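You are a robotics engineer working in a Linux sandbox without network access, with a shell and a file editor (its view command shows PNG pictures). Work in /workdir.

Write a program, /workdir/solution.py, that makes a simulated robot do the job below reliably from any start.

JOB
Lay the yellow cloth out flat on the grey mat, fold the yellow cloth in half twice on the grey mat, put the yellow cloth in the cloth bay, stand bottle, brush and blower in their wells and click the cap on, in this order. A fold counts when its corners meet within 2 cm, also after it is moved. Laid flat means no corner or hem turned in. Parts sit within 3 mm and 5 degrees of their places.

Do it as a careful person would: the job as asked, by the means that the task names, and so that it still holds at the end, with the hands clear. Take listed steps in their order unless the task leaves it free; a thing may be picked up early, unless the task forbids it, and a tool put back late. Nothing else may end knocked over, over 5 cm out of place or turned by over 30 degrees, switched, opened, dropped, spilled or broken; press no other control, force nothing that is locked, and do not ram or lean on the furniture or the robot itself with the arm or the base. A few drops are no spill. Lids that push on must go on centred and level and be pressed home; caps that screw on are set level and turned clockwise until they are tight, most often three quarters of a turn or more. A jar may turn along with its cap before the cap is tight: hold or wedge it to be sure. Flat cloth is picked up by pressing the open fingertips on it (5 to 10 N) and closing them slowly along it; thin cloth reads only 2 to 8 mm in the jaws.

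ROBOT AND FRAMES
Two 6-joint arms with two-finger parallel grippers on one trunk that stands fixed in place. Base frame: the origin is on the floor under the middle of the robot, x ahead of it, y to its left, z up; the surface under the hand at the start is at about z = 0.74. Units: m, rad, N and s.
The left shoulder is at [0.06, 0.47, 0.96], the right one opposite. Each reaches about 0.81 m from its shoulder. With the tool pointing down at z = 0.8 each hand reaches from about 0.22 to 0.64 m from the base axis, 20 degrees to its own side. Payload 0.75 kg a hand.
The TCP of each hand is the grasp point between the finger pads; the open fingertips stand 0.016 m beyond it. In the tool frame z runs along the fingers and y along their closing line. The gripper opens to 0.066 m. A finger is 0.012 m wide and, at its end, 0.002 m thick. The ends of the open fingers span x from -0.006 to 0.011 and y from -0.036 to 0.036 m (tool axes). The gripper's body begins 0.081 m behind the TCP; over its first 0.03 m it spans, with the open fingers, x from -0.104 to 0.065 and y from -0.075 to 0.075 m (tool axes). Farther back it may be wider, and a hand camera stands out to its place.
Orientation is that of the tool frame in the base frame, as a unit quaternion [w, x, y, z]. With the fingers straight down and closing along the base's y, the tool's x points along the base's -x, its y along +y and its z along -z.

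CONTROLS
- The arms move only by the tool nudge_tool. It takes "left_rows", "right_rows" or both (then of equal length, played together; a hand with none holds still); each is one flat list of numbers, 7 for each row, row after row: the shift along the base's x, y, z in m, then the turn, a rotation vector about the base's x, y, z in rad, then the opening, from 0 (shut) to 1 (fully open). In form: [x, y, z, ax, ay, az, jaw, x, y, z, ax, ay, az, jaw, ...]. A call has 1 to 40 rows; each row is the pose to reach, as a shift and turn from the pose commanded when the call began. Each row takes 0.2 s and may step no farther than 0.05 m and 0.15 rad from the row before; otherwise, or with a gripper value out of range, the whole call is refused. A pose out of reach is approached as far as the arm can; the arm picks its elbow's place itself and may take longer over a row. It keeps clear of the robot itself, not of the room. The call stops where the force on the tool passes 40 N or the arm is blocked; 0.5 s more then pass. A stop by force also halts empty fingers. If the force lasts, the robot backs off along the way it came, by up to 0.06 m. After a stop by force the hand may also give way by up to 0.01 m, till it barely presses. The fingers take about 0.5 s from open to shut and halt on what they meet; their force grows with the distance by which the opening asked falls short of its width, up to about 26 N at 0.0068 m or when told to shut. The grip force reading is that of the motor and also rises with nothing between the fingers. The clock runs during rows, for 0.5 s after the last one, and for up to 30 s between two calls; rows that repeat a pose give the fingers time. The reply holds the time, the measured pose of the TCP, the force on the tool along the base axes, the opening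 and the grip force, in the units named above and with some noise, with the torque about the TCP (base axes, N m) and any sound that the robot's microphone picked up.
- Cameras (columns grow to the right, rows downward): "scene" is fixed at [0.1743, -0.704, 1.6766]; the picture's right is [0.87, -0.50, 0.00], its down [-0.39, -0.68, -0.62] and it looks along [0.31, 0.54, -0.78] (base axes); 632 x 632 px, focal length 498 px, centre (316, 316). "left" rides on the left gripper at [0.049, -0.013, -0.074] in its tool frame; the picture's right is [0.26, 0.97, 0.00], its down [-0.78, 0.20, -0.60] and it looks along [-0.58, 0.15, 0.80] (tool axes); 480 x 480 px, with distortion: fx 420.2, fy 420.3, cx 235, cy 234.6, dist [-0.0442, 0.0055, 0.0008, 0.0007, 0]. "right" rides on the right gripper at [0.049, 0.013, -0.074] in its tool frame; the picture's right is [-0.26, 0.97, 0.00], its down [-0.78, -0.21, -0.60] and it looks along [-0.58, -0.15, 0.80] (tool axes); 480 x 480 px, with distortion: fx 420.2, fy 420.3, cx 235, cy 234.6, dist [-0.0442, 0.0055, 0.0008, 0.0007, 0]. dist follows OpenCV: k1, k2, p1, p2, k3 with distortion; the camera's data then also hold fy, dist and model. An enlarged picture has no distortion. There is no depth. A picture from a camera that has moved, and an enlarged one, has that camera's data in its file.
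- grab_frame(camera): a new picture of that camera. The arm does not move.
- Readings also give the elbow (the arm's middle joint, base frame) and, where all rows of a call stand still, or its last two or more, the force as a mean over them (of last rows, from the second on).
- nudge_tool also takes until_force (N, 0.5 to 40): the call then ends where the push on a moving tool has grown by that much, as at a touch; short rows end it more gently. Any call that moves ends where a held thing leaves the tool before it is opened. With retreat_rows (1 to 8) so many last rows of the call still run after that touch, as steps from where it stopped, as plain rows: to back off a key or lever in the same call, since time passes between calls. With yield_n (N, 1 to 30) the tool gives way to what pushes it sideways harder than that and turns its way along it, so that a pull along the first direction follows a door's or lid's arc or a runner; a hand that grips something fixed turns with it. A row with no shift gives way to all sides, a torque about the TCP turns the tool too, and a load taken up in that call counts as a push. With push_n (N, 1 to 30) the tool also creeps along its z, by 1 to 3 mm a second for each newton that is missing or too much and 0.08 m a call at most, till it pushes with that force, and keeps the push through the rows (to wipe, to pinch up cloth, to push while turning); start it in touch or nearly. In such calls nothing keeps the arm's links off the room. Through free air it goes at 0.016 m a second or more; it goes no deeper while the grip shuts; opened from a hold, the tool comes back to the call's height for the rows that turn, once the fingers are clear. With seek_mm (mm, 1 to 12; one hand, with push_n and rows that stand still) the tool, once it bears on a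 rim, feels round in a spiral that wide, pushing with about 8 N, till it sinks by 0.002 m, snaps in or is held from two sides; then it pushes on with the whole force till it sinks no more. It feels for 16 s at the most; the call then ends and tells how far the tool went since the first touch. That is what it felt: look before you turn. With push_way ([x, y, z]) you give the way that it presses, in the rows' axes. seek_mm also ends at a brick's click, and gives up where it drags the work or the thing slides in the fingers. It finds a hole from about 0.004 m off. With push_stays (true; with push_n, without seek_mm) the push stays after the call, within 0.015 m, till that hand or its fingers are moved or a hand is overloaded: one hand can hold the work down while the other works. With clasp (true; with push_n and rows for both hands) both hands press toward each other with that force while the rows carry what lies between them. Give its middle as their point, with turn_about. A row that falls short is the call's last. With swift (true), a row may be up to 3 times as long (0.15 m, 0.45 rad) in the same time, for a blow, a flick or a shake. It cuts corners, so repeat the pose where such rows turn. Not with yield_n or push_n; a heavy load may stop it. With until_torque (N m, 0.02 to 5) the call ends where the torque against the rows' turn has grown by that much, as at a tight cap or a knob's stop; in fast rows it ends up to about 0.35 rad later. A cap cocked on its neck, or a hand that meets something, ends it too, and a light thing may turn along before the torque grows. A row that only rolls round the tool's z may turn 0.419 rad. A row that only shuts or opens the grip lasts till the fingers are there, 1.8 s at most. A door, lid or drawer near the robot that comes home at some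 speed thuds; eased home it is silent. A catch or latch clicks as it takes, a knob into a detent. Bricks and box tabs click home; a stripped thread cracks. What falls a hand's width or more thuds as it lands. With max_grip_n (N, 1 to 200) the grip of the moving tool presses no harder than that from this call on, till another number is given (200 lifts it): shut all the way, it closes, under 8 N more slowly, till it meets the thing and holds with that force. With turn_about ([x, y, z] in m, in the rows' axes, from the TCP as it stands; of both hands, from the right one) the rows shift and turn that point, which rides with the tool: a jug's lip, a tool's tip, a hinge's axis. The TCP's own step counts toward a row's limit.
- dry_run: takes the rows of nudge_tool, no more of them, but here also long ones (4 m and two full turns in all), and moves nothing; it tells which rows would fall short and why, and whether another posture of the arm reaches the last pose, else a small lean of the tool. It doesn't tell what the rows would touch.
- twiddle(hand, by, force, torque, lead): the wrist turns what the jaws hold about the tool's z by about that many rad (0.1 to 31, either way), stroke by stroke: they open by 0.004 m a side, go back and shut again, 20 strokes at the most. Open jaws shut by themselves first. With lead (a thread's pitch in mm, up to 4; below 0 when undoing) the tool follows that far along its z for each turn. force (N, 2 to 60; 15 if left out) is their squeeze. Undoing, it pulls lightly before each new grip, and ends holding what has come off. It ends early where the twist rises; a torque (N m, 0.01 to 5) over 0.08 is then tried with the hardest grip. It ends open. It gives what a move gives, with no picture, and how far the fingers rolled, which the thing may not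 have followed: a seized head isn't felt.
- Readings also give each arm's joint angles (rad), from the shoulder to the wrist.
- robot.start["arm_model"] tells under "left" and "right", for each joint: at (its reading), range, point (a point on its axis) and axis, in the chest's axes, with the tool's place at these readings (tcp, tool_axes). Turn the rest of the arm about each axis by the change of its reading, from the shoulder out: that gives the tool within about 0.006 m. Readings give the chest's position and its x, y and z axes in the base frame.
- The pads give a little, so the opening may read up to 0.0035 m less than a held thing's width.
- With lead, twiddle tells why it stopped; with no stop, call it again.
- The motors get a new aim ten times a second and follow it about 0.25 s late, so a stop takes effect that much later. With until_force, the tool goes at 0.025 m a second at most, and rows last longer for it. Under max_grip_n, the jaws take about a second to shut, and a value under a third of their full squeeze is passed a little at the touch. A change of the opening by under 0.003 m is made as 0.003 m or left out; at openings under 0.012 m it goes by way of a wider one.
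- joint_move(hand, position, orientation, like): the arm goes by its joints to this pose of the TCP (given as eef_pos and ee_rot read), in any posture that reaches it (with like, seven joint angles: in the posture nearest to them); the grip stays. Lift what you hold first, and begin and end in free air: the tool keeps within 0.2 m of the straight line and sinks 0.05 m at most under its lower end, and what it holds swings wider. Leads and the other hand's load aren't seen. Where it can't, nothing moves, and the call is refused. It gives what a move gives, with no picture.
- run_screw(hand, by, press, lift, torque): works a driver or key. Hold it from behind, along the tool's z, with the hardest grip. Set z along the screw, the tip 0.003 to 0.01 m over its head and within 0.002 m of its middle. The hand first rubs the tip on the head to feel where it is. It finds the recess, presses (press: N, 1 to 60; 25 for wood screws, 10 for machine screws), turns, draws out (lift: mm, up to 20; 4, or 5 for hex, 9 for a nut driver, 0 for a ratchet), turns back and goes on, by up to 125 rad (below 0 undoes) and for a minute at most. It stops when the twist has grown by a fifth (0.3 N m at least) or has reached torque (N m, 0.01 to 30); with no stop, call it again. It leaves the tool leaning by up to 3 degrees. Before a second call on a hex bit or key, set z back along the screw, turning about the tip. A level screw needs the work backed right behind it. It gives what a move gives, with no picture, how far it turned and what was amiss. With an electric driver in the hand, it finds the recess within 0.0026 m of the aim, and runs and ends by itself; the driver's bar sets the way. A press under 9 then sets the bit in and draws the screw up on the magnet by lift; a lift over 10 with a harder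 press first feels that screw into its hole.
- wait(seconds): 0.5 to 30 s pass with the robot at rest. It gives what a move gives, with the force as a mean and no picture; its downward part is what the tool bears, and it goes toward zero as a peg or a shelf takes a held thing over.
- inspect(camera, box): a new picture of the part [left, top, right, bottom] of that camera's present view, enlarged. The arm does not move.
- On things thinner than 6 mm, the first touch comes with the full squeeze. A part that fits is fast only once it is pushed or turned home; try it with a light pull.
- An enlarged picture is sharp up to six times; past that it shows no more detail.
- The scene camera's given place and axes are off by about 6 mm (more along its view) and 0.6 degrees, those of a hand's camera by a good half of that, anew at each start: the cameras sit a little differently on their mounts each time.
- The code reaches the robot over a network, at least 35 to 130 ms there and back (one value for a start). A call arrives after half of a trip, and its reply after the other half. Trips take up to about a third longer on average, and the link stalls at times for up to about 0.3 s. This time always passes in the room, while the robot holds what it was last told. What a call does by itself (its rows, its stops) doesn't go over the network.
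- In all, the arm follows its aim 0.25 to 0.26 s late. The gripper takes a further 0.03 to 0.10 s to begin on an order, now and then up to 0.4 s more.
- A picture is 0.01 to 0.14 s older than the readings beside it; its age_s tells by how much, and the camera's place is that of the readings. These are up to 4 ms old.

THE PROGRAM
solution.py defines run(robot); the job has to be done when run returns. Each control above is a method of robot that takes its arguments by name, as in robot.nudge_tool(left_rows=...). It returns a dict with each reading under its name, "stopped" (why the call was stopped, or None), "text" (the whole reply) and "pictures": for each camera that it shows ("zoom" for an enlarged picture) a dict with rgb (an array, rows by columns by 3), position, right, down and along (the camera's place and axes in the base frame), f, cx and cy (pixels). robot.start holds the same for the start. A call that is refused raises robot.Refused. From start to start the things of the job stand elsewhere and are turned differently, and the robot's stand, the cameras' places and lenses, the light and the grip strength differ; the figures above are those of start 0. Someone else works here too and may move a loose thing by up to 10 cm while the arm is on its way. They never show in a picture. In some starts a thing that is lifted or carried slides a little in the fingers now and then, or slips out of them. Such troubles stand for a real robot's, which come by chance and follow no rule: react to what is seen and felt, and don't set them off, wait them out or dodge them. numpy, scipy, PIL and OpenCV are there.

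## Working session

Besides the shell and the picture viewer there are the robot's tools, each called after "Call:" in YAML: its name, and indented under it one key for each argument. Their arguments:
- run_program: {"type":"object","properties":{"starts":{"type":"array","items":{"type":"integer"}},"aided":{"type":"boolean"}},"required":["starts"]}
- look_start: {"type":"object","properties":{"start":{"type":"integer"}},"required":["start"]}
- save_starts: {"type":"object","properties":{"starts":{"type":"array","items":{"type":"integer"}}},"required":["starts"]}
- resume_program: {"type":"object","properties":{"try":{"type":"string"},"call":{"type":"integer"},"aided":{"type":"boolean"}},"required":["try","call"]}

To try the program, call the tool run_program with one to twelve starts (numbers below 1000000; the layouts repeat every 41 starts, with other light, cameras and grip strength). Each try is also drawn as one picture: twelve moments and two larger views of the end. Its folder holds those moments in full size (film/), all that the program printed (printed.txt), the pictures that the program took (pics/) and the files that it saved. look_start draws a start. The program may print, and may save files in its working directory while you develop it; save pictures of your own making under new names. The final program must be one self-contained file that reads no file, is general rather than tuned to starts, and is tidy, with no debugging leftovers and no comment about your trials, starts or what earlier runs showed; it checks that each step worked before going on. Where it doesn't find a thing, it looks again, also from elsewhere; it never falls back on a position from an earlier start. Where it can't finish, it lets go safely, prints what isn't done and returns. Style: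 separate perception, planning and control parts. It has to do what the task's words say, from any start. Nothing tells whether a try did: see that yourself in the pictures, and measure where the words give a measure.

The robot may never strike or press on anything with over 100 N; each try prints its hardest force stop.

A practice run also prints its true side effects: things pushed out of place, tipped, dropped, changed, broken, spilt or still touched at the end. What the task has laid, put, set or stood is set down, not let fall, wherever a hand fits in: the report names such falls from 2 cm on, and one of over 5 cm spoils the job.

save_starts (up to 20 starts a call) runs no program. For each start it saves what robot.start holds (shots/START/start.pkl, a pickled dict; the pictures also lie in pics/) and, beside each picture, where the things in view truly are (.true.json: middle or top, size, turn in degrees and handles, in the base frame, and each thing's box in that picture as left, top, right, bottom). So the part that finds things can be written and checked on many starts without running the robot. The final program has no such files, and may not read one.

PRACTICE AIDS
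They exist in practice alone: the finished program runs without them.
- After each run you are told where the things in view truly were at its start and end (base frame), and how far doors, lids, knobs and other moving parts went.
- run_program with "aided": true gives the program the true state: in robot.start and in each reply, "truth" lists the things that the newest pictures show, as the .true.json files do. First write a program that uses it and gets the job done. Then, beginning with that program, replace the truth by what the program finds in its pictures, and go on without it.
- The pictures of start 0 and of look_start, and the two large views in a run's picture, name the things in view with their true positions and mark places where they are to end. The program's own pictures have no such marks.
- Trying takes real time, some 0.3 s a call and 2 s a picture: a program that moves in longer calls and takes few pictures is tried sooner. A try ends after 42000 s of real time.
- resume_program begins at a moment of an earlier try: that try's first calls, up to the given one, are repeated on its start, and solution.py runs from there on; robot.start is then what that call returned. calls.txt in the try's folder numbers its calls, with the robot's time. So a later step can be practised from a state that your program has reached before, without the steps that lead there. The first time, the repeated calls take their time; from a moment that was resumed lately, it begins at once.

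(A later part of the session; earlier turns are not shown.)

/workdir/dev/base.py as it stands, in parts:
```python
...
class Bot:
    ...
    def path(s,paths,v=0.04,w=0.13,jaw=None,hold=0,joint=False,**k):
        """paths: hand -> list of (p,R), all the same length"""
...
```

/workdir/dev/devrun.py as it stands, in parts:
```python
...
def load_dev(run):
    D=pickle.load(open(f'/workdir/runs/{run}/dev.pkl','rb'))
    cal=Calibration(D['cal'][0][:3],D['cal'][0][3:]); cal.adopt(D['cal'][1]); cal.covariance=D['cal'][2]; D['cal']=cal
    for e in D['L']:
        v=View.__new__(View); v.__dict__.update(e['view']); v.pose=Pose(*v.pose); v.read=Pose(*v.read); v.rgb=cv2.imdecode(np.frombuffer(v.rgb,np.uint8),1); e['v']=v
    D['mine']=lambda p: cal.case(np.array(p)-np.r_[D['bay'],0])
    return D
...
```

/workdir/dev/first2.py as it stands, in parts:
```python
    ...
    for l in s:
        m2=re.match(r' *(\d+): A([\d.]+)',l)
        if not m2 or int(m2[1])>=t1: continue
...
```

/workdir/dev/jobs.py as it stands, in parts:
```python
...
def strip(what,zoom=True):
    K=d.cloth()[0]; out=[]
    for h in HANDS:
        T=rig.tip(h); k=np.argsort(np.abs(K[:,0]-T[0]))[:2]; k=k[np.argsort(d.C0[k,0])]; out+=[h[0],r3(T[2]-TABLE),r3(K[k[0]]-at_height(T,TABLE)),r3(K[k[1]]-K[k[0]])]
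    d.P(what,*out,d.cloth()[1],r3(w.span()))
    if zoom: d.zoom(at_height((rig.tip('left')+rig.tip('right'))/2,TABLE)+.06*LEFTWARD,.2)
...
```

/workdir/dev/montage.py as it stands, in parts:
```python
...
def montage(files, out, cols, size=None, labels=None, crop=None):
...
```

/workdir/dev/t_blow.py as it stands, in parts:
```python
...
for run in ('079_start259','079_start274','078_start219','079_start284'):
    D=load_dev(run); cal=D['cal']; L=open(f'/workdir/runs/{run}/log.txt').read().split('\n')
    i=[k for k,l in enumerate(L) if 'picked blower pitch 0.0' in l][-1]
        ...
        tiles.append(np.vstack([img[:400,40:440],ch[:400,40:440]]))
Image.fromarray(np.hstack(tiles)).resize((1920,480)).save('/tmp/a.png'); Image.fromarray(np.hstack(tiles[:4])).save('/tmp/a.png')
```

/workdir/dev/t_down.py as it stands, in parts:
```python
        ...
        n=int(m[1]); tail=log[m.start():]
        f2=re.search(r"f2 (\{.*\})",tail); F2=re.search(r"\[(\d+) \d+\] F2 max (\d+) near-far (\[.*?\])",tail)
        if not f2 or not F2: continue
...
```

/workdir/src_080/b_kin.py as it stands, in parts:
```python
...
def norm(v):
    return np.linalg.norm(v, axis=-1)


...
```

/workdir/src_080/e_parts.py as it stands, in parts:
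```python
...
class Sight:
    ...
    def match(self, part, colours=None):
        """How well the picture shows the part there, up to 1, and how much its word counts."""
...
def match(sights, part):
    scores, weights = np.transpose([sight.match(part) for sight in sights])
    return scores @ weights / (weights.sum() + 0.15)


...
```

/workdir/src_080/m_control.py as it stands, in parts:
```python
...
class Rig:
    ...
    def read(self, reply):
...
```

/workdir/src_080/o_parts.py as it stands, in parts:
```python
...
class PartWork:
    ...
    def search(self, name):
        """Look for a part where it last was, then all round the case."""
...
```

```bash
cd /workdir/dev; cat > skewx.py <<'E'
import sys,re,glob,ast,numpy as np
R=[]
for run in sorted(sum([glob.glob(f'/workdir/runs/{n}_start*') for n in sys.argv[1:]],[])):
    try: L=open(run+'/log.txt').read().split('\n')
    except: continue
    i=next((i for i,l in enumerate(L) if 'FLAT after' in l),None); f=next((l for l in L if 'F1 far/near' in l),None)
    if i is None or f is None: continue
    a,b=[ast.literal_eval(x) for x in re.findall(r'\[-?\d+, -?\d+, -?\d+\]',f)[:2]]
    j=max(k for k in range(i) if 'ACT spread_once' in L[k])
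    true=[float(re.search(r'skew (\S+)',l)[1]) for l in L[j:i] if re.search(r'\] +outline area.*skew',l)]
    seen=[float(re.search(r'skew (\S+)',l)[1]) for l in L[j:i] if re.search(r'\] +square support',l)]
    acts=''.join(l.split('ACT ')[1][0] for l in L[j+1:i] if 'ACT ' in l)
    hg=[x for x in L[i:i+8] if ' hang ' in x][0]; pd=[x for x in L[i:i+8] if 'pinched' in x][0]
    def parse(x): return ast.literal_eval(x[x.index('{'):x.index('}')+1]),np.array(ast.literal_eval(x[x.index('}')+1:].strip())[0],float)
    Q,C=parse(pd); H,K=parse(hg); line=np.array(H['r'][2],float)-H['l'][2]; line/=np.linalg.norm(line); o=np.argsort(C[:,0]); hang=(K[o[2:]].mean(0)-K[o[:2]].mean(0))@line
    print(run[-12:].replace('start',''),'x',a[0],b[0],'hang %+.0f'%hang,'true',true,'seen',seen,acts); R.append(((a[0]+b[0])/2,hang,true[-1],true[0],seen[-1],seen[0],run[-12:-9]=='080'))
R=np.array(R,float)
for y in (0,1):
  for cols in ((2,),(2,3),(4,5),(2,3,6),(4,5,6)):
    A=np.c_[R[:,cols],np.ones(len(R))]; w=np.linalg.lstsq(A,R[:,y],rcond=None)[0]; print(y,cols,w.round(2),(R[:,y]-A@w).std().round(1),R[:,y].std().round(1))
E
python skewx.py 078 079 080
```

```text
078_208 x -8 -10 hang -11 true [0.9, 0.9] seen [-0.2, 0.0] d
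078_212 x 1 2 hang +3 true [-2.7, -1.5, -2.7, -2.1] seen [0.5, 0.8, -0.8, 0.0] dus
078_214 x -9 -6 hang -6 true [1.2, 0.5] seen [-1.2, 0.5] d
078_215 x 1 -1 hang +3 true [-2.8, -0.3, -0.7, 0.7] seen [-1.8, -0.8, -1.0, 0.8] ddu
078_219 x -3 -4 hang +3 true [-3.0, -0.7] seen [0.5, -0.5] d
078_222 x 0 2 hang -1 true [-0.5, -0.6] seen [0.0, -0.5] d
078_229 x 8 6 hang +7 true [-0.4, -0.0] seen [-0.5, 0.5] d
078_231 x -5 -8 hang -3 true [-0.6, -0.5] seen [-0.5, -0.3] d
078_242 x 2 2 hang +4 true [0.5, -0.9] seen [-0.7, 0.0] d
079_214 x 1 3 hang +3 true [-0.4, -0.5, -2.2] seen [1.2, 0.5, -1.0] du
079_217 x 7 6 hang +1 true [-0.5, -0.4] seen [-0.2, -0.2] d
079_222 x 3 12 hang +4 true [-2.2, -2.5, -2.5, -1.9] seen [0.0, -0.5, -1.0, -0.0] ddu
079_226 x 1 -2 hang +2 true [-1.2, -0.9, 0.5, 0.9, 0.8, 0.9] seen [-2.0, -1.5, 0.0, 0.7, 1.0, 0.8] duudd
079_239 x 9 7 hang +11 true [-0.5, -0.7, 0.2] seen [-2.2, -0.7, 0.5] du
079_242 x 3 0 hang +0 true [-0.4, -0.3, 0.8] seen [-0.7, -0.8, 0.3] du
079_246 x 0 2 hang -1 true [-1.4, -1.4, -1.2, -0.9, 0.7] seen [-1.8, -1.0, -1.0, -1.8, 0.7] dddu
079_252 x -6 -1 hang -10 true [0.4, 0.4, -0.4, -1.0] seen [0.5, 1.0, -0.5, -0.7] dus
079_259 x 18 5 hang +10 true [-5.2, -3.2, -2.9] seen [0.0, -0.3, -0.5] ds
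079_269 x -5 5 hang +7 true [-4.4, -3.1, -2.9, -2.2] seen [1.0, 0.2, 0.0, 0.0] dds
079_274 x 1 0 hang -6 true [0.5, 0.5, 2.4] seen [-3.0, -1.2, 1.2] du
079_284 x 4 1 hang +4 true [-1.7, -1.2] seen [-0.8, -0.3] d
080_295 x -6 -9 hang -7 true [0.7, -0.4] seen [-0.5, 0.0] d
080_298 x -3 -4 hang -1 true [-0.8, -0.3, 0.5] seen [-1.2, -0.3, 0.2] du
080_301 x -15 -12 hang -13 true [0.2, 0.2, 0.2, -2.0, -0.6, 0.1, 0.8] seen [3.3, 3.8, 3.5, 1.0, -0.5, -1.5, -1.0] sssdd
080_305 x -4 -13 hang -9 true [4.0, 2.4, 2.2, 2.4, 2.3, 2.2, 2.4, 3.8] seen [-1.0, -0.2, -1.0, -0.5, -0.5, -0.7, -0.5, 1.2] dsddddu
080_311 x -10 -10 hang -8 true [-0.8, -0.3] seen [-1.0, 0.2] d
080_314 x -3 -2 hang -3 true [0.4, 0.5, 1.4, 1.1, 1.1, 2.0] seen [-1.7, -0.5, 0.0, 0.2, -0.5, 0.8] duddu
080_320 x -5 -5 hang -2 true [-1.0, -0.5, 1.5] seen [-1.5, -1.5, 0.5] du
080_322 x -3 11 hang +4 true [-1.6, -2.1, -0.3] seen [-1.5, -1.2, 1.8] du
080_323 x -7 -4 hang +1 true [0.1, 0.1, 0.6] seen [-1.0, -0.3, 0.3] du
080_327 x 2 -1 hang +5 true [-2.6, -2.4, -1.8, -1.3] seen [0.5, 0.2, -0.5, -0.5] dds
0 (2,) [-1.89 -1.11] 5.1 5.8
0 (2, 3) [-0.86 -1.23 -2.04] 4.9 5.8
0 (4, 5) [-2.08 -1.76 -1.62] 5.6 5.8
0 (2, 3, 6) [-0.33 -1.19 -4.61 -0.48] 4.5 5.8
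0 (4, 5, 6) [ 0.64 -0.59 -6.38  0.67] 4.9 5.8
1 (2,) [-2.25 -0.44] 5.1 6.0
1 (2, 3) [-0.55 -2.   -1.97] 4.5 6.0
1 (4, 5) [-1.84 -1.34 -0.73] 6.0 6.0
1 (2, 3, 6) [-0.34 -1.99 -1.9  -1.33] 4.4 6.0
1 (4, 5, 6) [-0.   -0.56 -4.31  0.82] 5.6 6.0
```

```bash
cd /workdir/runs; grep -l "shake_out" */log.txt | tr '\n' ' '; echo; for f in $(grep -l "shake_out" 06*/log.txt 07*/log.txt 08*/log.txt); do echo "$f: $(grep -E 'ACT shake_out|FLAT|BAY max|F2 max|TIME UP|STOPPED|does not lie well|DONE' $f | sed -E 's/\[[0-9]+ ([0-9]+)\] (ACT )?([A-Za-z_0-9]+ ?[a-z]* ?[0-9]*).*/\1:\3/' | tr '\n' ';' | cut -c1-300)"; done
```

```text
073_start167/log.txt 073_start171/log.txt 073_start173/log.txt 073_start176/log.txt 073_start178/log.txt 073_start179/log.txt 073_start184/log.txt 073_start188/log.txt 073_start190/log.txt 073_start195/log.txt 073_start198/log.txt 079_start269/log.txt 080_start322/log.txt 
073_start167/log.txt: 332:FLAT after 264;397:shake_out ;850:TIME ;
073_start171/log.txt: 569:FLAT after 503;679:F2 max 32;717:BAY max 24;745:BAY max 19;852:TIME ;
073_start173/log.txt: 532:FLAT after 461;646:F2 max 39;678:shake_out ;853:TIME ;
073_start176/log.txt: 473:FLAT after 438;852:TIME ;
073_start178/log.txt: 224:FLAT after 191;356:F2 max 22;387:shake_out ;856:TIME ;
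073_start179/log.txt: 314:FLAT after 239;434:F2 max 20;474:BAY max 18;523:shake_out ;523:FAILED shake ;851:TIME ;
073_start184/log.txt: 352:FLAT after 280;470:F2 max 30;505:F2 max 31;542:BAY max 24;707:DONE ;
073_start188/log.txt: 216:FLAT after 183;331:F2 max 16;359:shake_out ;634:FLAT after 275;852:TIME ;
073_start190/log.txt: 251:FLAT after 184;372:F2 max 19;401:shake_out ;658:FLAT after 257;794:F2 max 31;834:BAY max 24;851:TIME ;
073_start195/log.txt: 282:FLAT after 216;397:F2 max 17;433:shake_out ;855:TIME ;
073_start198/log.txt: 493:FLAT after 458;564:shake_out ;852:TIME ;
079_start269/log.txt: 464:FLAT after 399;568:shake_out ;727:TIME ;
080_start322/log.txt: 237:FLAT after 174;361:F2 max 27;368:F2 max 27;374:F2 max 27;381:F2 max 27;409:shake_out ;662:TIME ;
```

```bash
cd /workdir/dev; python story.py 080_299 080_321 | cut -c1-200
```

```text
== 080_299
 42: A0.24 pinch l0@27/1.7
 66: A0.35 pinch r0@24/1.7
 84: A0.43 pinch r0@21/1.7 l3@22/2.6 str 267 => lay turned
 128: A0.90 sk-4.9 z[1,35,12,1] sup0.56 q-3.0 [13,22,26,7] {0:13,16:22,32:26,12:18,20:28} T[20,66,65,4] => sweep right [386, -215] 0.0
 151: A0.90 sk-4.8 z[1,35,12,1] sup0.56 q-3.5 [15,21,33,7] {0:15,16:21,32:33,12:20} T[20,67,65,4] pinch l2@26/2.9 r1@10/2.9 => lay
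 187: A0.91 sk-4.1 z[1,6,2,7] sup0.71 q-1.8 [21,1,1,17] {0:21,48:17,57:42} T[33,5,4,14] => draw [41, 4]
 207: A1.00 sk-2.6 z[1,5,4,8] sup0.91 q-0.2 [10,1,1,5] {0:10} T[19,5,3,3] => sweep right [335, -235] 0.0
 230: A1.00 sk-2.6 z[1,5,4,8] sup0.91 q-0.2 [10,1,1,4] {0:10} T[18,4,4,3] E[] [l119 r130 s127,l86 s104,r95 s92,l81] => draw [-30, -3]
 252: A1.01 sk-3.0 z[1,5,4,4] sup0.89 q-1.2 [10,1,2,3] {} T[16,4,0,1] E[0] [l127 r140 s140,l82 s104,r98 s91,l94] => swing -178
 276: A1.00 sk1.0 z[2,4,5,1] sup0.88 q0.5 [3,1,2,8] {} T[3,1,3,4] pinch l1@22/3.5 r0@18/3.2 => lay turned
 313: A0.91 sk-9.5 z[1,26,10,1] sup0.67 q-0.7 [28,18,32,6] {0:28,16:18,32:32,21:27} T[44,39,69,3] => sweep right [363, -199] 0.0
 334: A0.91 sk-8.9 z[1,22,10,1] sup0.68 q-0.8 [27,22,44,6] {0:27,16:22,32:44,22:26} T[45,44,69,3] pinch l2@17/2.6 r3@6/2.3 => lay
 370: A0.93 sk-7.5 z[1,6,13,2] sup0.69 q1.5 [34,2,7,8] {0:34} T[56,7,19,2] => draw [44, 15]
 390: A0.99 sk-6.5 z[1,6,14,3] sup0.90 q0.0 [22,3,5,5] {0:22} T[40,6,16,1] => sweep right [339, -247] 0.0
 411: A0.99 sk-6.3 z[1,6,14,3] sup0.91 q0.3 [21,3,5,5] {0:21} T[37,6,18,2] => draw [-42, 4]
 433: A0.98 sk-6.9 z[1,7,14,5] sup0.85 q-1.2 [18,6,4,4] {0:18} T[34,11,17,5] => draw [47, 0]
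 453: A1.00 sk-6.9 z[1,6,14,5] sup0.88 q-0.7 [20,1,3,3] {0:20} T[37,5,15,2] => swing -179
 478: A0.99 sk7.6 z[4,14,6,2] sup0.85 q0.3 [4,3,2,23] {48:23} T[6,16,4,41] pinch l2@5/2.6 r1@19/3.2 => lay turned
 516: A0.86 sk-4.3 z[20,6,21,3] sup0.71 q-1.0 [41,5,19,49] {0:41,32:19,48:49,58:42} T[61,5,30,80] => sweep left [532, 138] 0.1
 542: A0.87 sk-1.6 z[20,6,14,3] sup0.75 q-1.2 [40,3,2,51] {0:40,48:51,57:40} T[59,5,11,80] pinch l3@16/3.8 r0@19/2.6 => lay
 582: A0.97 sk-6.1 z[6,7,21,6] sup0.76 q1.2 [33,4,3,3] {0:33} T[47,6,15,5] !!FAILED spread the cloth is out of reach ['draw_over', 'draw'
 587: A0.97 sk-6.1 z[6,7,21,6] sup0.76 q1.0 [32,5,3,3] {0:32} T[47,7,14,5] !!FAILED spread the cloth is out of reach ['draw_over', 'draw'
 592: A0.97 sk-6.1 z[6,7,21,6] sup0.76 q1.0 [33,5,4,3] {0:33} T[47,7,14,5] => sweep right [335, -224] 0.0
 616: A0.99 sk-5.1 z[7,7,20,6] sup0.87 q0.7 [26,2,2,3] {0:26} T[37,4,12,4] !!FAILED spread the cloth is out of reach ['draw_over', 'draw'
 621: A0.99 sk-5.1 z[7,7,20,6] sup0.86 q0.7 [26,1,3,3] {0:26} T[37,4,12,5] => swing 90
 648: A0.99 sk2.6 z[6,1,7,15] sup0.87 q-1.0 [3,15,2,11] {16:15} T[4,25,4,6] pinch l3@24/3.8 r2@20/3.5
== 080_321
 65: A0.21 pinch l0@33/1.9
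 95: A0.40 pinch r0@31/2.2
 119: A0.48 pinch r0@29/2.2 l3@22/2.9 str 281 => lay turned
 159: A0.70 sk-0.4 z[1,15,7,1] sup0.41 q-4.2 [29,89,41,7] {0:29,16:89,32:41,23:98,36:9} T[34,101,86,6] pinch l2@21/2.9 r1@14/2.4 => lay
 198: A0.93 sk-2.6 z[1,3,1,9] sup0.68 q-0.8 [22,5,5,18] {0:22,48:18,59:19} T[28,5,4,11] => draw [81, 13]
 218: A0.98 sk-2.1 z[1,2,3,8] sup0.90 q0.2 [12,6,4,6] {0:12} T[20,5,4,2] => sweep right [333, -206] 0.0
 239: A0.99 sk-2.1 z[1,2,2,7] sup0.91 q0.5 [14,6,3,3] {0:14} T[21,4,4,1] E[] [l121 r126 s126,l102 s118,r103 s97,l70] => draw [-63, -1]
 262: A0.99 sk-2.5 z[1,2,2,6] sup0.92 q-0.3 [11,8,2,1] {0:11} T[19,6,2,3] E[0] [l138 r140,l104 s120,r105 s98,l89 r92] pinch l3@21/3.4 r2@24/2.6 => lay turned
 306: A0.89 sk-0.5 z[10,35,22,1] sup0.59 q-2.5 [12,42,18,10] {0:12,16:42,32:18,48:10,10:11} T[17,77,40,8] pinch l0@23/2.9 r1@14/3.6 => lay
 342: A0.96 sk-2.5 z[16,1,1,14] sup0.71 q-1.2 [16,6,7,16] {0:16,48:16,59:9} T[17,4,3,10] => draw [71, 4]
 366: A0.99 sk-2.1 z[14,1,1,9] sup0.88 q-0.8 [12,6,8,7] {0:12} T[12,3,2,4] => sweep right [329, -200] 0.0
 390: A0.99 sk-1.9 z[12,1,1,9] sup0.89 q-0.5 [12,6,9,7] {0:12} T[11,3,2,3] E[] [l87 r134 s129,l126 s72,r86 s87,l93] => draw [-62, -2]
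 413: A1.00 sk-2.2 z[12,1,1,5] sup0.92 q-1.0 [8,5,6,4] {} T[10,1,3,1] E[] [l72 r140,l127 s77,r86 s86,l96 r83] => unskew -3.1
 435: A0.97 sk0.5 z[12,1,1,5] sup0.85 q2.2 [11,7,9,5] {0:11} T[12,3,5,4] E[] [l96 r137 s125,l126 s71,s91,l100 r82] => draw [66, -3]
 461: A0.98 sk0.4 z[12,2,1,5] sup0.91 q2.2 [13,4,10,4] {0:13} T[13,3,3,2] E[] [l85 r137 s129,l123 s73,r88 s89,l96] pinch l3@4/2.4 r0@22/3.1 => lay turned
 507: A0.97 sk-2.7 z[1,3,15,5] sup0.75 q0.5 [12,9,3,4] {0:12,16:9} T[19,7,13,1] => sweep right [369, -196] 0.0
 529: A0.97 sk-2.9 z[1,3,15,5] sup0.81 q1.8 [16,5,4,2] {0:16} T[22,3,15,1] pinch l2@22/2.6 r1@8/3.1 => lay
 565: A0.83 sk-5.2 z[1,3,9,4] sup0.52 q-0.7 [26,5,19,23] {0:26,32:19,48:23,43:37,54:40} T[32,3,29,18] pinch l3@22/4.1 r0@15/1.9 => lay turned
 600: A0.95 sk0.8 z[8,12,1,-2] sup0.79 q-0.3 [7,0,5,20] {48:20} T[5,8,0,4] pinch l2@17/3.6 r1@15/2.4 => lay
 640: A0.94 sk0.1 z[6,8,5,1] sup0.71 q0.5 [6,3,11,5] {32:11,27:17} T[4,7,11,5] => draw [-74, -25]
 661: A0.98 sk-0.4 z[5,8,6,1] sup0.96 q-0.5 [5,1,1,5] {} T[2,4,2,4] E[] [l111 r100,l77 s49,r82 s75,l95 r110]
```

```bash
cd /workdir/dev; cat > laystat.py <<'E'
import sys,re,glob,subprocess,collections
runs=[r.split('/')[-1].replace('start','') for n in sys.argv[1:] for r in sorted(glob.glob(f'/workdir/runs/{n}_start*'))]
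txt=subprocess.run(['python','story.py',*runs],capture_output=True,text=True).stdout
for blk in txt.split('== ')[1:]:
    L=blk.split('\n'); out=L[0]+' '
    for a,b in zip(L[1:],L[2:]):
        if 'F1 far' in b: out+=' FLAT@'+a.split(':')[0].strip(); break
        if '=> lay' in a:
            kind='OPP' if 'OPP' in a else 'T' if 'turned' in a else 'L'; z=re.search(r'z(\[.*?\])',b); T=re.search(r' T(\[.*?\])',b); A=re.search(r'A([\d.]+)',b)
            if kind!='OPP' and T and z: out+=' %s[%s]'%(kind,' '.join(t+('u' if int(zz)<=2 else '^' if int(zz)>=9 else '') if int(t)>=12 else '.' for t,zz in zip(T[1][1:-1].split(','),z[1][1:-1].split(','))))
            else: out+=' %s(%s)'%(kind,A and A[1])
        elif '=> ' in a: out+=' '+a.split('=> ')[1][:2]
    print(out)
E
python laystat.py 078 079 080
```

```text
078_208  L[. 54^ 77^ .] L[. . . 12^] dr dr L[. . . .] L[. . . .] dr FLAT@360
078_212  L[. 16^ 155u 149] L[. 62u 104^ 14^] L[. . . .] L[13^ . . 16] dr dr L[. . . .] L[35u . . 21] dr un sw FLAT@494
078_214  L[15u 85 73^ .] sw L[. . . 20^] dr FLAT@270
078_215  L[. 18^ . .] sw L[28u . . 14^] dr dr un FLAT@303
078_217  L[72u 65^ 52^ .] L[71u . . .] L(0.49) L(0.41) L(0.35) L(0.34) L(0.29) L(0.53)
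078_219  L[. 54^ 42^ .] L[33u . . .] dr FLAT@204
078_222  L[33^ 95^ 106^ .] L[28u . 63 66^] L[. . 61u .] dr L[. 59 50^ .] L[. 67^ 93^ 51] sw L[54 . . 101u] L[16 . 39^ 13] sw L[. . . .] dr FLAT@540
078_226  L[103^ 73^ 55^ .] L[44 61 61 66] L(0.25) L(0.39) L(0.34) L(0.43) L(0.43) L[201 . 66 93^] L[13^ . 75u .] dr sw dr L[. . 19^ 46^]
078_229  L[. . . .] L[. . . .] dr FLAT@193
078_231  L[. 102^ 68 .] L[. . . .] dr FLAT@237
078_239  L(0.69) L(0.35) L(0.39) L(0.45) L(0.45) L[. 14^ 43 129^] L[. . 74^ 123^] L[. 83^ 99^ 28^] L[23^ . . 77^] L[66 . 23u 63^]
078_242  L(0.62) L(0.35) L[48^ 108^ 30^ .] L[. . . 15^] dr FLAT@402
079_214  T[64u 60^ 58^ .] L[147 . . 19^] L[. 27u . 20^] dr sw dr T[. 105^ 96^ .] L[12 . . .] dr un FLAT@552
079_217  T[. 27^ 50^ .] L[. . . .] dr FLAT@191
079_222  T[24u . 75^ .] sw L[39u . 24^ 19^] dr sw dr T[13^ . 17^ .] L[. 29u 30^ .] dr dr un FLAT@495
079_226  T[. 71^ 68^ .] L[. . . .] dr un un dr dr FLAT@270
079_239  T(0.56) L[60 16u 77^ 127u] T[20^ . 127^ 71u] L[42u 30u 31u 34^] dr sw dr sw dr T[. 95 59^ .] L[. . . 15u] dr un FLAT@610
079_242  T[. 17^ . .] L[. . . .] dr un FLAT@250
079_246  T[. 72^ 90^ .] L[. . 13u .] dr dr dr un FLAT@311
079_252  T[70 . . .] L[79 . . 20u] dr sw sw T[. 54^ 85^ 62] sw L[. . . .] dr un sw FLAT@489
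079_259  T[28u 36^ 46^ .] sw L[42u . . .] dr sw FLAT@279
079_269  T(0.62) L[31u . . 16^] dr sw dr dr sw T[89 . 21 .] L[20^ . 26^ .] dr dr sw FLAT@464
079_274  T[162u 140 20^ .] sw L[. . 19u .] dr dr un T[. . 24^ .] L[. . . 14] dr un FLAT@411
079_284  T[. 15^ 96 .] L[. . 12 .] dr FLAT@230
080_295  T[. . . .] L[. . . 15u] dr FLAT@220
080_298  T[. 108^ 142u .] L[14u . . 14^] dr un FLAT@254
080_299  T[20u 66^ 65^ .] sw L[33u . . 14] dr sw dr sw T[44u 39^ 69^ .] sw L[56u . 19^ .] dr sw dr dr sw T[61^ . 30^ 80] sw L[47 . 15^ .] sw sw
080_301  T[. 79^ 158^ .] L[. 13 27u 28^] T[82^ 12^ . 57^] L[45u . 18u 19^] sw sw dr dr FLAT@425
080_305  T[. 56^ 122 .] L[. . . 20u] dr un dr T[. . . 23u] sw L[. . . 43u] dr sw dr dr dr dr un FLAT@546
080_311  T[. . 28^ .] L[. . . .] dr FLAT@201
080_314  T(0.67) L[. . . .] dr un dr dr un FLAT@360
080_320  T[. . 108u .] L[. . . .] dr un FLAT@244
080_321  T[34u 101^ 86 .] L[28u . . .] dr sw dr T[17^ 77^ 40^ .] L[17^ . . .] dr sw dr un dr T[19u . 13^ .] sw L[32u . 29^ 18] T[. . . .] L[. . . .] dr
080_322  T[. . . .] L[. . . .] dr un FLAT@237
080_323  T(0.68) L[. . . .] dr un FLAT@245
080_327  T(0.51) L[107 46 . .] T[37^ . . 33^] L[15^ . 17^ .] dr dr sw FLAT@392
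```

```bash
cd /workdir/dev; cat > /tmp/p.py <<'E'
import sys,re; sys.path.insert(0,'/workdir/dev')
from devrun import *
T=[]
for a in sys.argv[1:]:
    run=a.replace('_','_start'); L=open(f'/workdir/runs/{run}/log.txt').read().split('\n'); D=load_dev(run)
    i=next(i for i,l in enumerate(L) if 'ACT spread_once' in l); j=max(k for k in range(i) if ' hang ' in L[k])
    for l in L[j-2:j+2]: print(a,re.sub(r', 0\.00\d+','',l)[:230])
    n0=int(re.match(r'\[(\d+)',L[j])[1]); n1=int(re.match(r'\[(\d+)',L[i])[1])
    E=[e for e in D['L'] if n0-1<=e['n']<=n0+1][:1]+[e for e in D['L'] if e['n']>n1][:2]
    T+=[(e['v'].rgb,f"{a} {e['clock']:.0f} {e['v'].camera}") for e in E]
montage([t[0] for t in T],'/tmp/a.png',6,320,[t[1] for t in T])
E
python /tmp/p.py 080_299 080_321 079_214 079_222 079_259 079_252 078_217 078_214
```

```text
080_299 [58 106] stretched 267 {'r': (0, 21, [452, -139, 842]), 'l': (3, 21, [446, 127, 819])}
080_299 [59 110] carried {'r': (0, 20, [264, -206, 1057]), 'l': (3, 21, [268, 53, 1075])} ([[252, -220, 1065], [280, -215, 793], [249, 88, 801], [252, 58, 1088]], 0.12)
080_299 [60 112] hang {'r': (0, 21, [264, -206, 1056]), 'l': (3, 21, [268, 53, 1075])} ([[252, -221, 1065], [298, -213, 793], [251, 86, 800], [252, 58, 1088]], 0.12)
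080_299 [62 116] carried {'r': (0, 20, [603, -203, 759]), 'l': (3, 23, [605, 51, 758])} ([[590, -218, 765], [381, -224, 741], [349, 77, 741], [583, 58, 757]], 0.8)
080_321 [71 143] stretched 281 {'r': (0, 26, [402, -136, 841]), 'l': (3, 21, [398, 144, 821])}
080_321 [72 146] carried {'r': (0, 28, [263, -175, 1058]), 'l': (3, 21, [266, 92, 1073])} ([[264, -176, 1086], [284, -204, 925], [252, 35, 809], [252, 97, 1088]], 0.19)
080_321 [73 148] hang {'r': (0, 28, [262, -175, 1058]), 'l': (3, 21, [265, 92, 1073])} ([[264, -176, 1086], [287, -207, 926], [260, 36, 808], [252, 98, 1088]], 0.19)
080_321 [75 152] carried {'r': (0, 28, [599, -173, 758]), 'l': (3, 22, [603, 93, 761])} ([[594, -178, 785], [520, -231, 741], [371, 29, 741], [584, 101, 767]], 0.61)
079_214 [80 153] stretched 267 {'r': (0, 20, [405, -141, 841]), 'l': (3, 21, [402, 126, 824])}
079_214 [81 157] carried {'r': (0, 20, [266, -168, 1057]), 'l': (3, 21, [266, 88, 1074])} ([[256, -182, 1068], [265, -183, 805], [207, 105, 788], [250, 95, 1087]], 0.16)
079_214 [82 158] hang {'r': (0, 20, [265, -169, 1056]), 'l': (3, 21, [265, 88, 1074])} ([[255, -182, 1068], [279, -181, 804], [242, 114, 783], [250, 95, 1087]], 0.15)
079_214 [84 162] carried {'r': (0, 20, [552, -166, 766]), 'l': (3, 20, [553, 86, 763])} ([[541, -181, 776], [356, -175, 741], [277, 95, 741], [535, 93, 770]], 0.76)
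079_222 [80 150] stretched 233 {'r': (0, 28, [455, -123, 840]), 'l': (3, 15, [452, 110, 841])}
079_222 [81 154] carried {'r': (0, 28, [263, -237, 1058]), 'l': (3, 25, [262, -9, 1057])} ([[248, -250, 1077], [245, -236, 800], [257, 27, 777], [263, -16, 1033]], 0.13)
079_222 [82 156] hang {'r': (0, 28, [263, -237, 1058]), 'l': (3, 25, [261, -10, 1057])} ([[247, -250, 1077], [255, -224, 798], [278, 32, 778], [264, -17, 1033]], 0.12)
079_222 [84 160] carried {'r': (0, 29, [575, -236, 761]), 'l': (3, 18, [574, -17, 757])} ([[560, -249, 781], [356, -245, 741], [333, 42, 741], [580, -30, 745]], 0.76)
079_259 [81 151] stretched 273 {'r': (0, 21, [446, -140, 838]), 'l': (3, 22, [445, 133, 819])}
079_259 [82 155] carried {'r': (0, 21, [267, -204, 1061]), 'l': (3, 22, [264, 59, 1077])} ([[252, -214, 1071], [287, -227, 817], [231, 68, 787], [249, 65, 1090]], 0.13)
079_259 [83 156] hang {'r': (0, 22, [267, -203, 1061]), 'l': (3, 21, [264, 58, 1076])} ([[251, -214, 1071], [296, -226, 816], [235, 67, 786], [249, 65, 1090]], 0.13)
079_259 [85 161] carried {'r': (0, 22, [599, -204, 756]), 'l': (3, 22, [605, 58, 757])} ([[582, -214, 763], [388, -235, 741], [327, 59, 741], [585, 66, 758]], 0.83)
079_252 [78 152] stretched 275 {'r': (0, 34, [453, -141, 840]), 'l': (3, 21, [446, 133, 819])}
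079_252 [79 156] carried {'r': (0, 34, [265, -171, 1058]), 'l': (3, 20, [268, 91, 1075])} ([[259, -174, 1091], [294, -177, 803], [264, 116, 784], [255, 97, 1089]], 0.14)
079_252 [80 157] hang {'r': (0, 34, [265, -171, 1057]), 'l': (3, 20, [268, 91, 1075])} ([[259, -174, 1091], [312, -174, 804], [256, 114, 784], [255, 97, 1089]], 0.14)
079_252 [82 162] carried {'r': (0, 35, [604, -169, 767]), 'l': (3, 21, [603, 91, 761])} ([[590, -176, 798], [396, -151, 744], [328, 99, 741], [586, 100, 767]], 0.79)
078_217 [72 128] stretched 265 {'l': (3, 22, [456, 126, 835]), 'r': (0, 14, [457, -139, 850])}
078_217 [73 132] carried {'l': (3, 21, [266, 51, 1075]), 'r': (0, 14, [264, -200, 1060])} ([[256, -211, 1060], [271, -232, 804], [234, 60, 787], [251, 58, 1089]], 0.16)
078_217 [74 133] hang {'l': (3, 21, [266, 51, 1075]), 'r': (0, 14, [264, -201, 1060])} ([[255, -211, 1060], [302, -216, 803], [259, 63, 785], [251, 58, 1089]], 0.14)
078_217 [76 138] carried {'l': (3, 22, [605, 52, 759]), 'r': (0, 14, [602, -201, 760])} ([[593, -211, 759], [417, -217, 741], [327, 54, 741], [585, 61, 761]], 0.74)
078_214 [81 158] stretched 281 {'r': (0, 24, [405, -139, 841]), 'l': (3, 20, [399, 142, 823])}
078_214 [82 162] carried {'r': (0, 25, [265, -175, 1057]), 'l': (3, 21, [265, 95, 1074])} ([[263, -177, 1082], [261, -155, 792], [224, 128, 799], [250, 101, 1087]], 0.14)
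078_214 [83 163] hang {'r': (0, 25, [264, -175, 1057]), 'l': (3, 21, [264, 95, 1073])} ([[263, -177, 1082], [290, -157, 791], [242, 127, 795], [249, 101, 1086]], 0.13)
078_214 [85 168] carried {'r': (0, 25, [552, -174, 765]), 'l': (3, 21, [552, 95, 757])} ([[548, -178, 789], [331, -177, 741], [306, 122, 741], [534, 103, 765]], 0.81)
```

View /tmp/a.png

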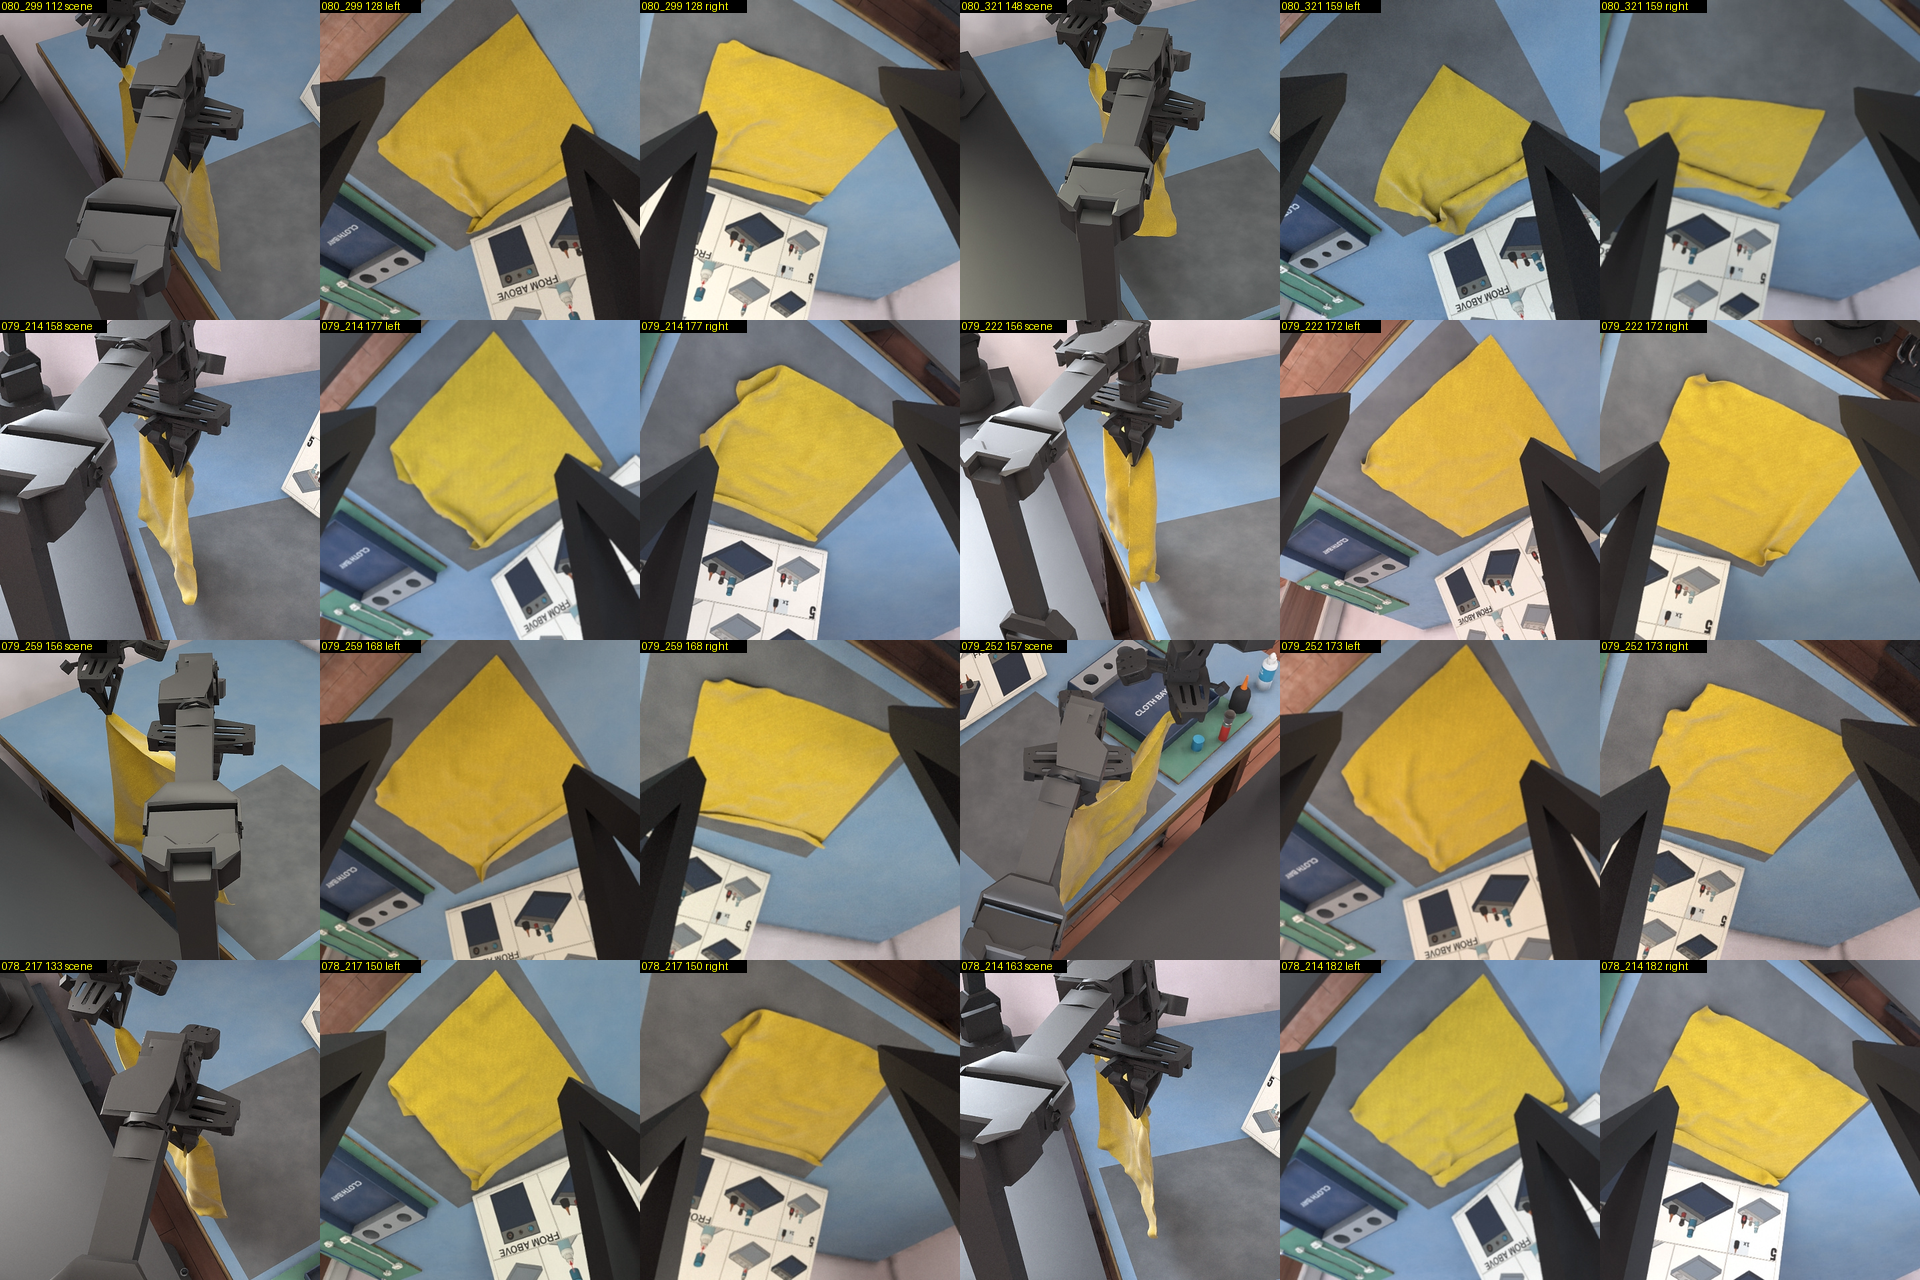

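```bash
cd /workdir/dev; cat > firstlay.py <<'E'
import sys,re,glob,ast,numpy as np
rows=[]
for run in sorted(glob.glob('/workdir/runs/0[4-8]*_start*')):
    try: L=open(run+'/log.txt').read().split('\n')
    except: continue
    st=[i for i,l in enumerate(L) if '] stretched' in l]
    if not st or float(re.match(r'\[\d+ (\d+)',L[0])[1])>60: continue
    i=st[0]; j=next((k for k in range(i,min(i+5,len(L))) if ' hang ' in L[k]),None)
    if j is None or 'carried' not in L[j+1] or not 225<float(L[i].split()[3])<297: continue
    def parse(x): return ast.literal_eval(x[x.index('{'):x.index('}')+1]),np.array(ast.literal_eval(x[x.index('}')+1:].strip())[0],float)
    try: H,K=parse(L[j]); E,C=parse(L[j+1])
    except: continue
    if len(H)<2: continue
    way=np.sign(E['r'][2][0]-H['r'][2][0]); x0=(H['r'][2][0]+H['l'][2][0])/2
    free=[k for k in range(4) if k not in (H['r'][0],H['l'][0])]; free.sort(key=lambda k:K[k,1])
    out=[]
    for k,h in zip(free,'rl'):
        out.append('%d: dx %+3.0f drop %3.0f > len %3.0f z %2.0f'%(k,K[k,0]-x0,H[h][2][2]-K[k,2],np.linalg.norm((C[k]-E[h][2])[:2]),C[k,2]-740))
    o=next((l for l in L[j:] if re.search(r'\] +outline area',l)),''); fl=next((l for l in L if 'FLAT after' in l),None)
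    rows.append('r%d l%d way %+d %s | %s | %s %s %s'%(H['r'][0],H['l'][0],way,run.split('/')[-1].replace('start',''),*out,o.split()[4] if o else '',fl.split()[4] if fl else '-'))
print('\n'.join(sorted(rows)))
E
python firstlay.py > /tmp/fl.txt; cut -c1-12 /tmp/fl.txt | sort | uniq -c; grep "r0 l3 way -1" /tmp/fl.txt | tail -40
```

```text
     94 r0 l3 way +1
     15 r0 l3 way -1
      1 r1 l0 way +1
      1 r2 l1 way -1
      1 r3 l2 way +1
r0 l3 way -1 047_15 | 1: dx -26 drop  58 > len  85 z  1 | 2: dx +17 drop 252 > len 251 z  1 0.67 -
r0 l3 way -1 047_3 | 1: dx +14 drop 240 > len 261 z  4 | 2: dx  +4 drop 227 > len 238 z  6 0.77 128
r0 l3 way -1 047_33 | 1: dx +18 drop 250 > len 280 z  5 | 2: dx  +8 drop 284 > len 299 z  5 0.96 -
r0 l3 way -1 047_6 | 1: dx -12 drop 253 > len 248 z  1 | 2: dx +20 drop 276 > len 278 z  4 0.92 -
r0 l3 way -1 047_9 | 1: dx -18 drop 242 > len 260 z  1 | 2: dx +26 drop 273 > len 293 z  1 0.94 201
r0 l3 way -1 048_0 | 1: dx -16 drop 239 > len 203 z  1 | 2: dx  +0 drop 272 > len 284 z  5 0.83 260
r0 l3 way -1 048_10 | 1: dx +31 drop 248 > len 270 z  9 | 2: dx -22 drop 284 > len 289 z  1 0.94 125
r0 l3 way -1 048_11 | 1: dx  +4 drop 130 > len 145 z  1 | 2: dx +28 drop 267 > len 282 z  4 0.66 -
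r0 l3 way -1 048_12 | 1: dx -68 drop 234 > len 207 z  1 | 2: dx  -6 drop 286 > len 286 z  6 0.81 262
r0 l3 way -1 048_13 | 1: dx  +0 drop 246 > len 262 z  8 | 2: dx  -6 drop 224 > len 174 z  1 0.76 223
r0 l3 way -1 048_14 | 1: dx -32 drop 240 > len 241 z  1 | 2: dx -25 drop 267 > len 215 z  1 0.89 -
r0 l3 way -1 048_2 | 1: dx  -4 drop 261 > len 198 z  1 | 2: dx +92 drop 238 > len 269 z  2 0.78 288
r0 l3 way -1 048_4 | 1: dx -37 drop 247 > len 201 z  1 | 2: dx -62 drop 206 > len 157 z  3 0.62 -
r0 l3 way -1 048_5 | 1: dx -37 drop 245 > len 172 z  1 | 2: dx -25 drop 254 > len 269 z  4 0.75 -
r0 l3 way -1 048_8 | 1: dx -39 drop 242 > len 201 z  1 | 2: dx -40 drop 238 > len 224 z  6 0.68 -
```

```bash
cd /workdir/dev; grep "r0 l3 way +1" /tmp/fl.txt | cut -c14- | awk '{print}' | sort -t: -k2.5,2.8n | sed 's/ drop / /g; s/ > len / >/g; s/: dx//g' | awk 'NR%1==0' | cut -c1-70 | paste - - | column -t -s$'\t' | head -50
```

```text
bash: column: command not found
```

```bash
cd /workdir/dev; python - <<'E'
import re,numpy as np
R=[]
for l in open('/tmp/fl.txt'):
    if not l.startswith('r0 l3 way +1'): continue
    m=re.findall(r'dx +([+-]\d+) drop +(-?\d+) > len +(\d+) z +(-?\d+)',l); R.append([int(l.split()[4][:3])]+[int(v) for a in m for v in a])
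R=np.array(R)
for name,o in (('corner1',1),('corner2',5)):
    print(name,'dx mean',R[:,o].mean().round(),'drop',np.percentile(R[:,o+1],[10,25,50,75,90]))
    for lo,hi in ((-200,-10),(-10,5),(5,15),(15,25),(25,35),(35,200)):
        r=R[(R[:,o]>=lo)&(R[:,o]<hi)]
        print('  dx',lo,hi,len(r),' '.join('%d/%d%s'%(a,b,'u' if c<=2 else '') for a,b,c in sorted(r[:,o+1:o+4].tolist())))
E
```

```text
corner1 dx mean 2.0 drop [135.6  249.   257.   263.75 269.  ]
  dx -200 -10 28 107/102 117/97u 119/106 138/110 149/111u 227/221 241/204u 249/227u 251/237u 251/239u 252/249 253/230u 255/234u 255/246 256/238u 256/241u 256/249 257/231u 258/238u 259/243u 259/244u 259/246u 260/245u 261/242u 266/248u 267/244u 273/255u 279/274u
  dx -10 5 22 108/112u 127/101u 137/99u 140/103u 230/231 249/210u 255/238u 257/229u 257/242u 259/247u 260/219u 261/219 262/226u 263/228u 264/247u 265/248u 265/253u 266/246u 268/237u 269/246u 270/231u 281/254u
  dx 5 15 19 120/100u 135/105 238/200u 252/196u 254/224u 257/188u 257/225u 258/237u 258/240u 260/250u 262/236u 263/238u 264/250u 267/247u 268/241u 269/232u 269/244u 273/242u 275/249u
  dx 15 25 8 132/98u 247/197u 250/231u 256/215u 258/206 262/236u 267/242u 270/239u
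  dx 25 35 10 132/114u 241/177u 245/213u 247/194u 257/234u 262/248u 263/223u 265/217u 266/221u 281/262u
  dx 35 200 7 133/83u 139/115u 253/209u 253/209 254/199u 257/186u 263/197u
corner2 dx mean -8.0 drop [234.   260.25 277.5  288.   291.  ]
  dx -200 -10 41 215/196u 215/202 223/213u 227/206u 235/207u 237/192u 243/231u 248/224 254/238u 255/221u 258/247u 261/247u 264/243 265/236u 268/239u 273/252u 273/257u 275/257u 276/255u 276/256u 277/253u 278/247u 279/261u 280/265u 282/274u 284/260u 286/274u 286/278u 287/275u 287/275u 288/277u 289/271u 289/272u 289/275u 289/276u 290/278u 291/267u 291/273u 291/275u 291/276u 291/277u
  dx -10 5 35 200/193u 224/187u 234/200u 234/228u 238/217u 239/240u 241/239u 259/244u 260/235u 264/247u 264/249u 265/241u 267/221u 268/244u 276/254u 276/257u 278/251u 278/255 279/262u 283/258u 284/267u 287/266u 287/271u 288/265u 288/278u 290/273u 290/276u 290/277u 290/277u 290/278u 291/262u 291/275u 291/276u 291/277u 292/273u
  dx 5 15 7 231/187u 263/247u 288/271u 288/277u 289/264u 291/254u 296/282u
  dx 15 25 7 229/227u 247/233u 266/214u 266/228u 268/255u 279/248u 280/252u
  dx 25 35 3 220/213u 267/178 278/237u
  dx 35 200 1 262/234u
```

```bash
cd /workdir/dev; cat f2stage.py | head -30; python f2stage.py 080 | cut -c1-220; cat > /tmp/p.py <<'E'
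import sys,re; sys.path.insert(0,'/workdir/dev')
from devrun import *
T=[]
for a in sys.argv[1:]:
    run=a.replace('_','_start'); L=open(f'/workdir/runs/{run}/log.txt').read(); D=load_dev(run)
    n=int(re.search(r'\[(\d+) \d+\] F2 max',L)[1])
    E=[e for e in D['L'] if n<e['n']<=n+3]
    T+=[(e['v'].rgb,f"{a} {e['clock']:.0f} {e['v'].camera}") for e in E]
montage([t[0] for t in T],'/tmp/a.png',6,320,[t[1] for t in T])
E
python /tmp/p.py 080_295 080_298 080_311 080_314 080_320 080_323 080_322 080_327
```

```text
import re,glob,ast,sys,numpy as np
A=[]
for pat in sys.argv[1:]:
  for f in sorted(glob.glob(f'/workdir/runs/{pat}_*/log.txt')):
    L=[l.split('] ',1)[-1] for l in open(f)]; M=[]; out=''
    g=lambda key,l: np.array(ast.literal_eval(re.search(key+r' (\[.*?\]\]|\[[^\[]*?\])',l)[1] if re.search(key+r' \[\[',l) else re.search(key+r' (\[.*?\])',l)[1]))
    for l in L:
        if l.startswith('F1 far/near'): M=[]; out='F1 '+''.join(re.findall(r'\[.*?\]',l)[:2]).replace(' ','').ljust(22)
        elif l.startswith('meet'): M.append((re.search(r'miss (None|\[.*?\])',l)[1].replace(' ',''),g('true',l),g('near-far',l)))
        elif l.startswith('down far'): D=g('near',l).mean(0)-g('far',l).mean(0)
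        elif l.startswith('out far'): O=g('near',l).mean(0)-g('far',l).mean(0)
        elif l.startswith('F2 max') and M:
            print(f.split('/')[-2].replace('_start','_').ljust(7),out,'seen',M[0][0].ljust(9),'true %3d %3d'%tuple(M[0][1]),'| first %3d %3d'%tuple(M[0][2][:2]),'n',len(M),'down %3d %3d'%tuple(D[:2]),'out %3d %3d'%tuple(O[:2]),'max',l.split()[2]); A.append(np.r_[M[0][2][:2],D[:2],O[:2]]); M=[]
  if A: A=np.array(A); print(pat,'median',np.median(A,0),'mad',np.round(1.48*np.median(np.abs(A-np.median(A,0)),0),1)); A=[]
080_295 F1 [-6,10,4][-9,-12,5]    seen [0,-1]    true  -1  -1 | first -28  -8 n 1 down -10  -2 out  -4   7 max 21
080_298 F1 [-3,7,0][-4,-6,0]      seen [6,-3]    true   6  -5 | first -40  -4 n 1 down -15  -1 out  -7  10 max 21
080_301 F1 [-15,31,2][-12,14,0]   seen [-8,1]    true  -1 -17 | first -23  -1 n 1 down -11   8 out  -8  17 max 43
080_311 F1 [-10,0,2][-10,-25,5]   seen [-5,8]    true  -9   8 | first -12 -27 n 1 down   2 -13 out   3  -2 max 29
080_314 F1 [-3,1,3][-2,6,5]       seen [5,1]     true   4  -1 | first -31  -8 n 1 down  -7  -7 out  -2   5 max 11
080_320 F1 [-5,1,0][-5,3,3]       seen [-2,-1]   true  -5  -2 | first -22  -8 n 1 down  -4  -4 out   1   9 max 17
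080_322 F1 [-3,2,1][11,-4,20]     seen [4,1]     true   3  -1 | first -34 -14 n 1 down  -5 -14 out   0  -1 max 27
080_323 F1 [-7,0,2][-4,-13,2]     seen [3,0]     true   1  -1 | first -29  -9 n 1 down  -6  -4 out   0   5 max 15
080_327 F1 [2,24,0][-1,26,0]      seen [-4,11]   true  -3  -1 | first -17 -31 n 1 down  -1 -13 out   5  -5 max 40
080 median [-28.   -8.   -6.   -4.5  -0.5   5.5] mad [8.9 5.9 5.9 4.4 5.2 7.4]
```

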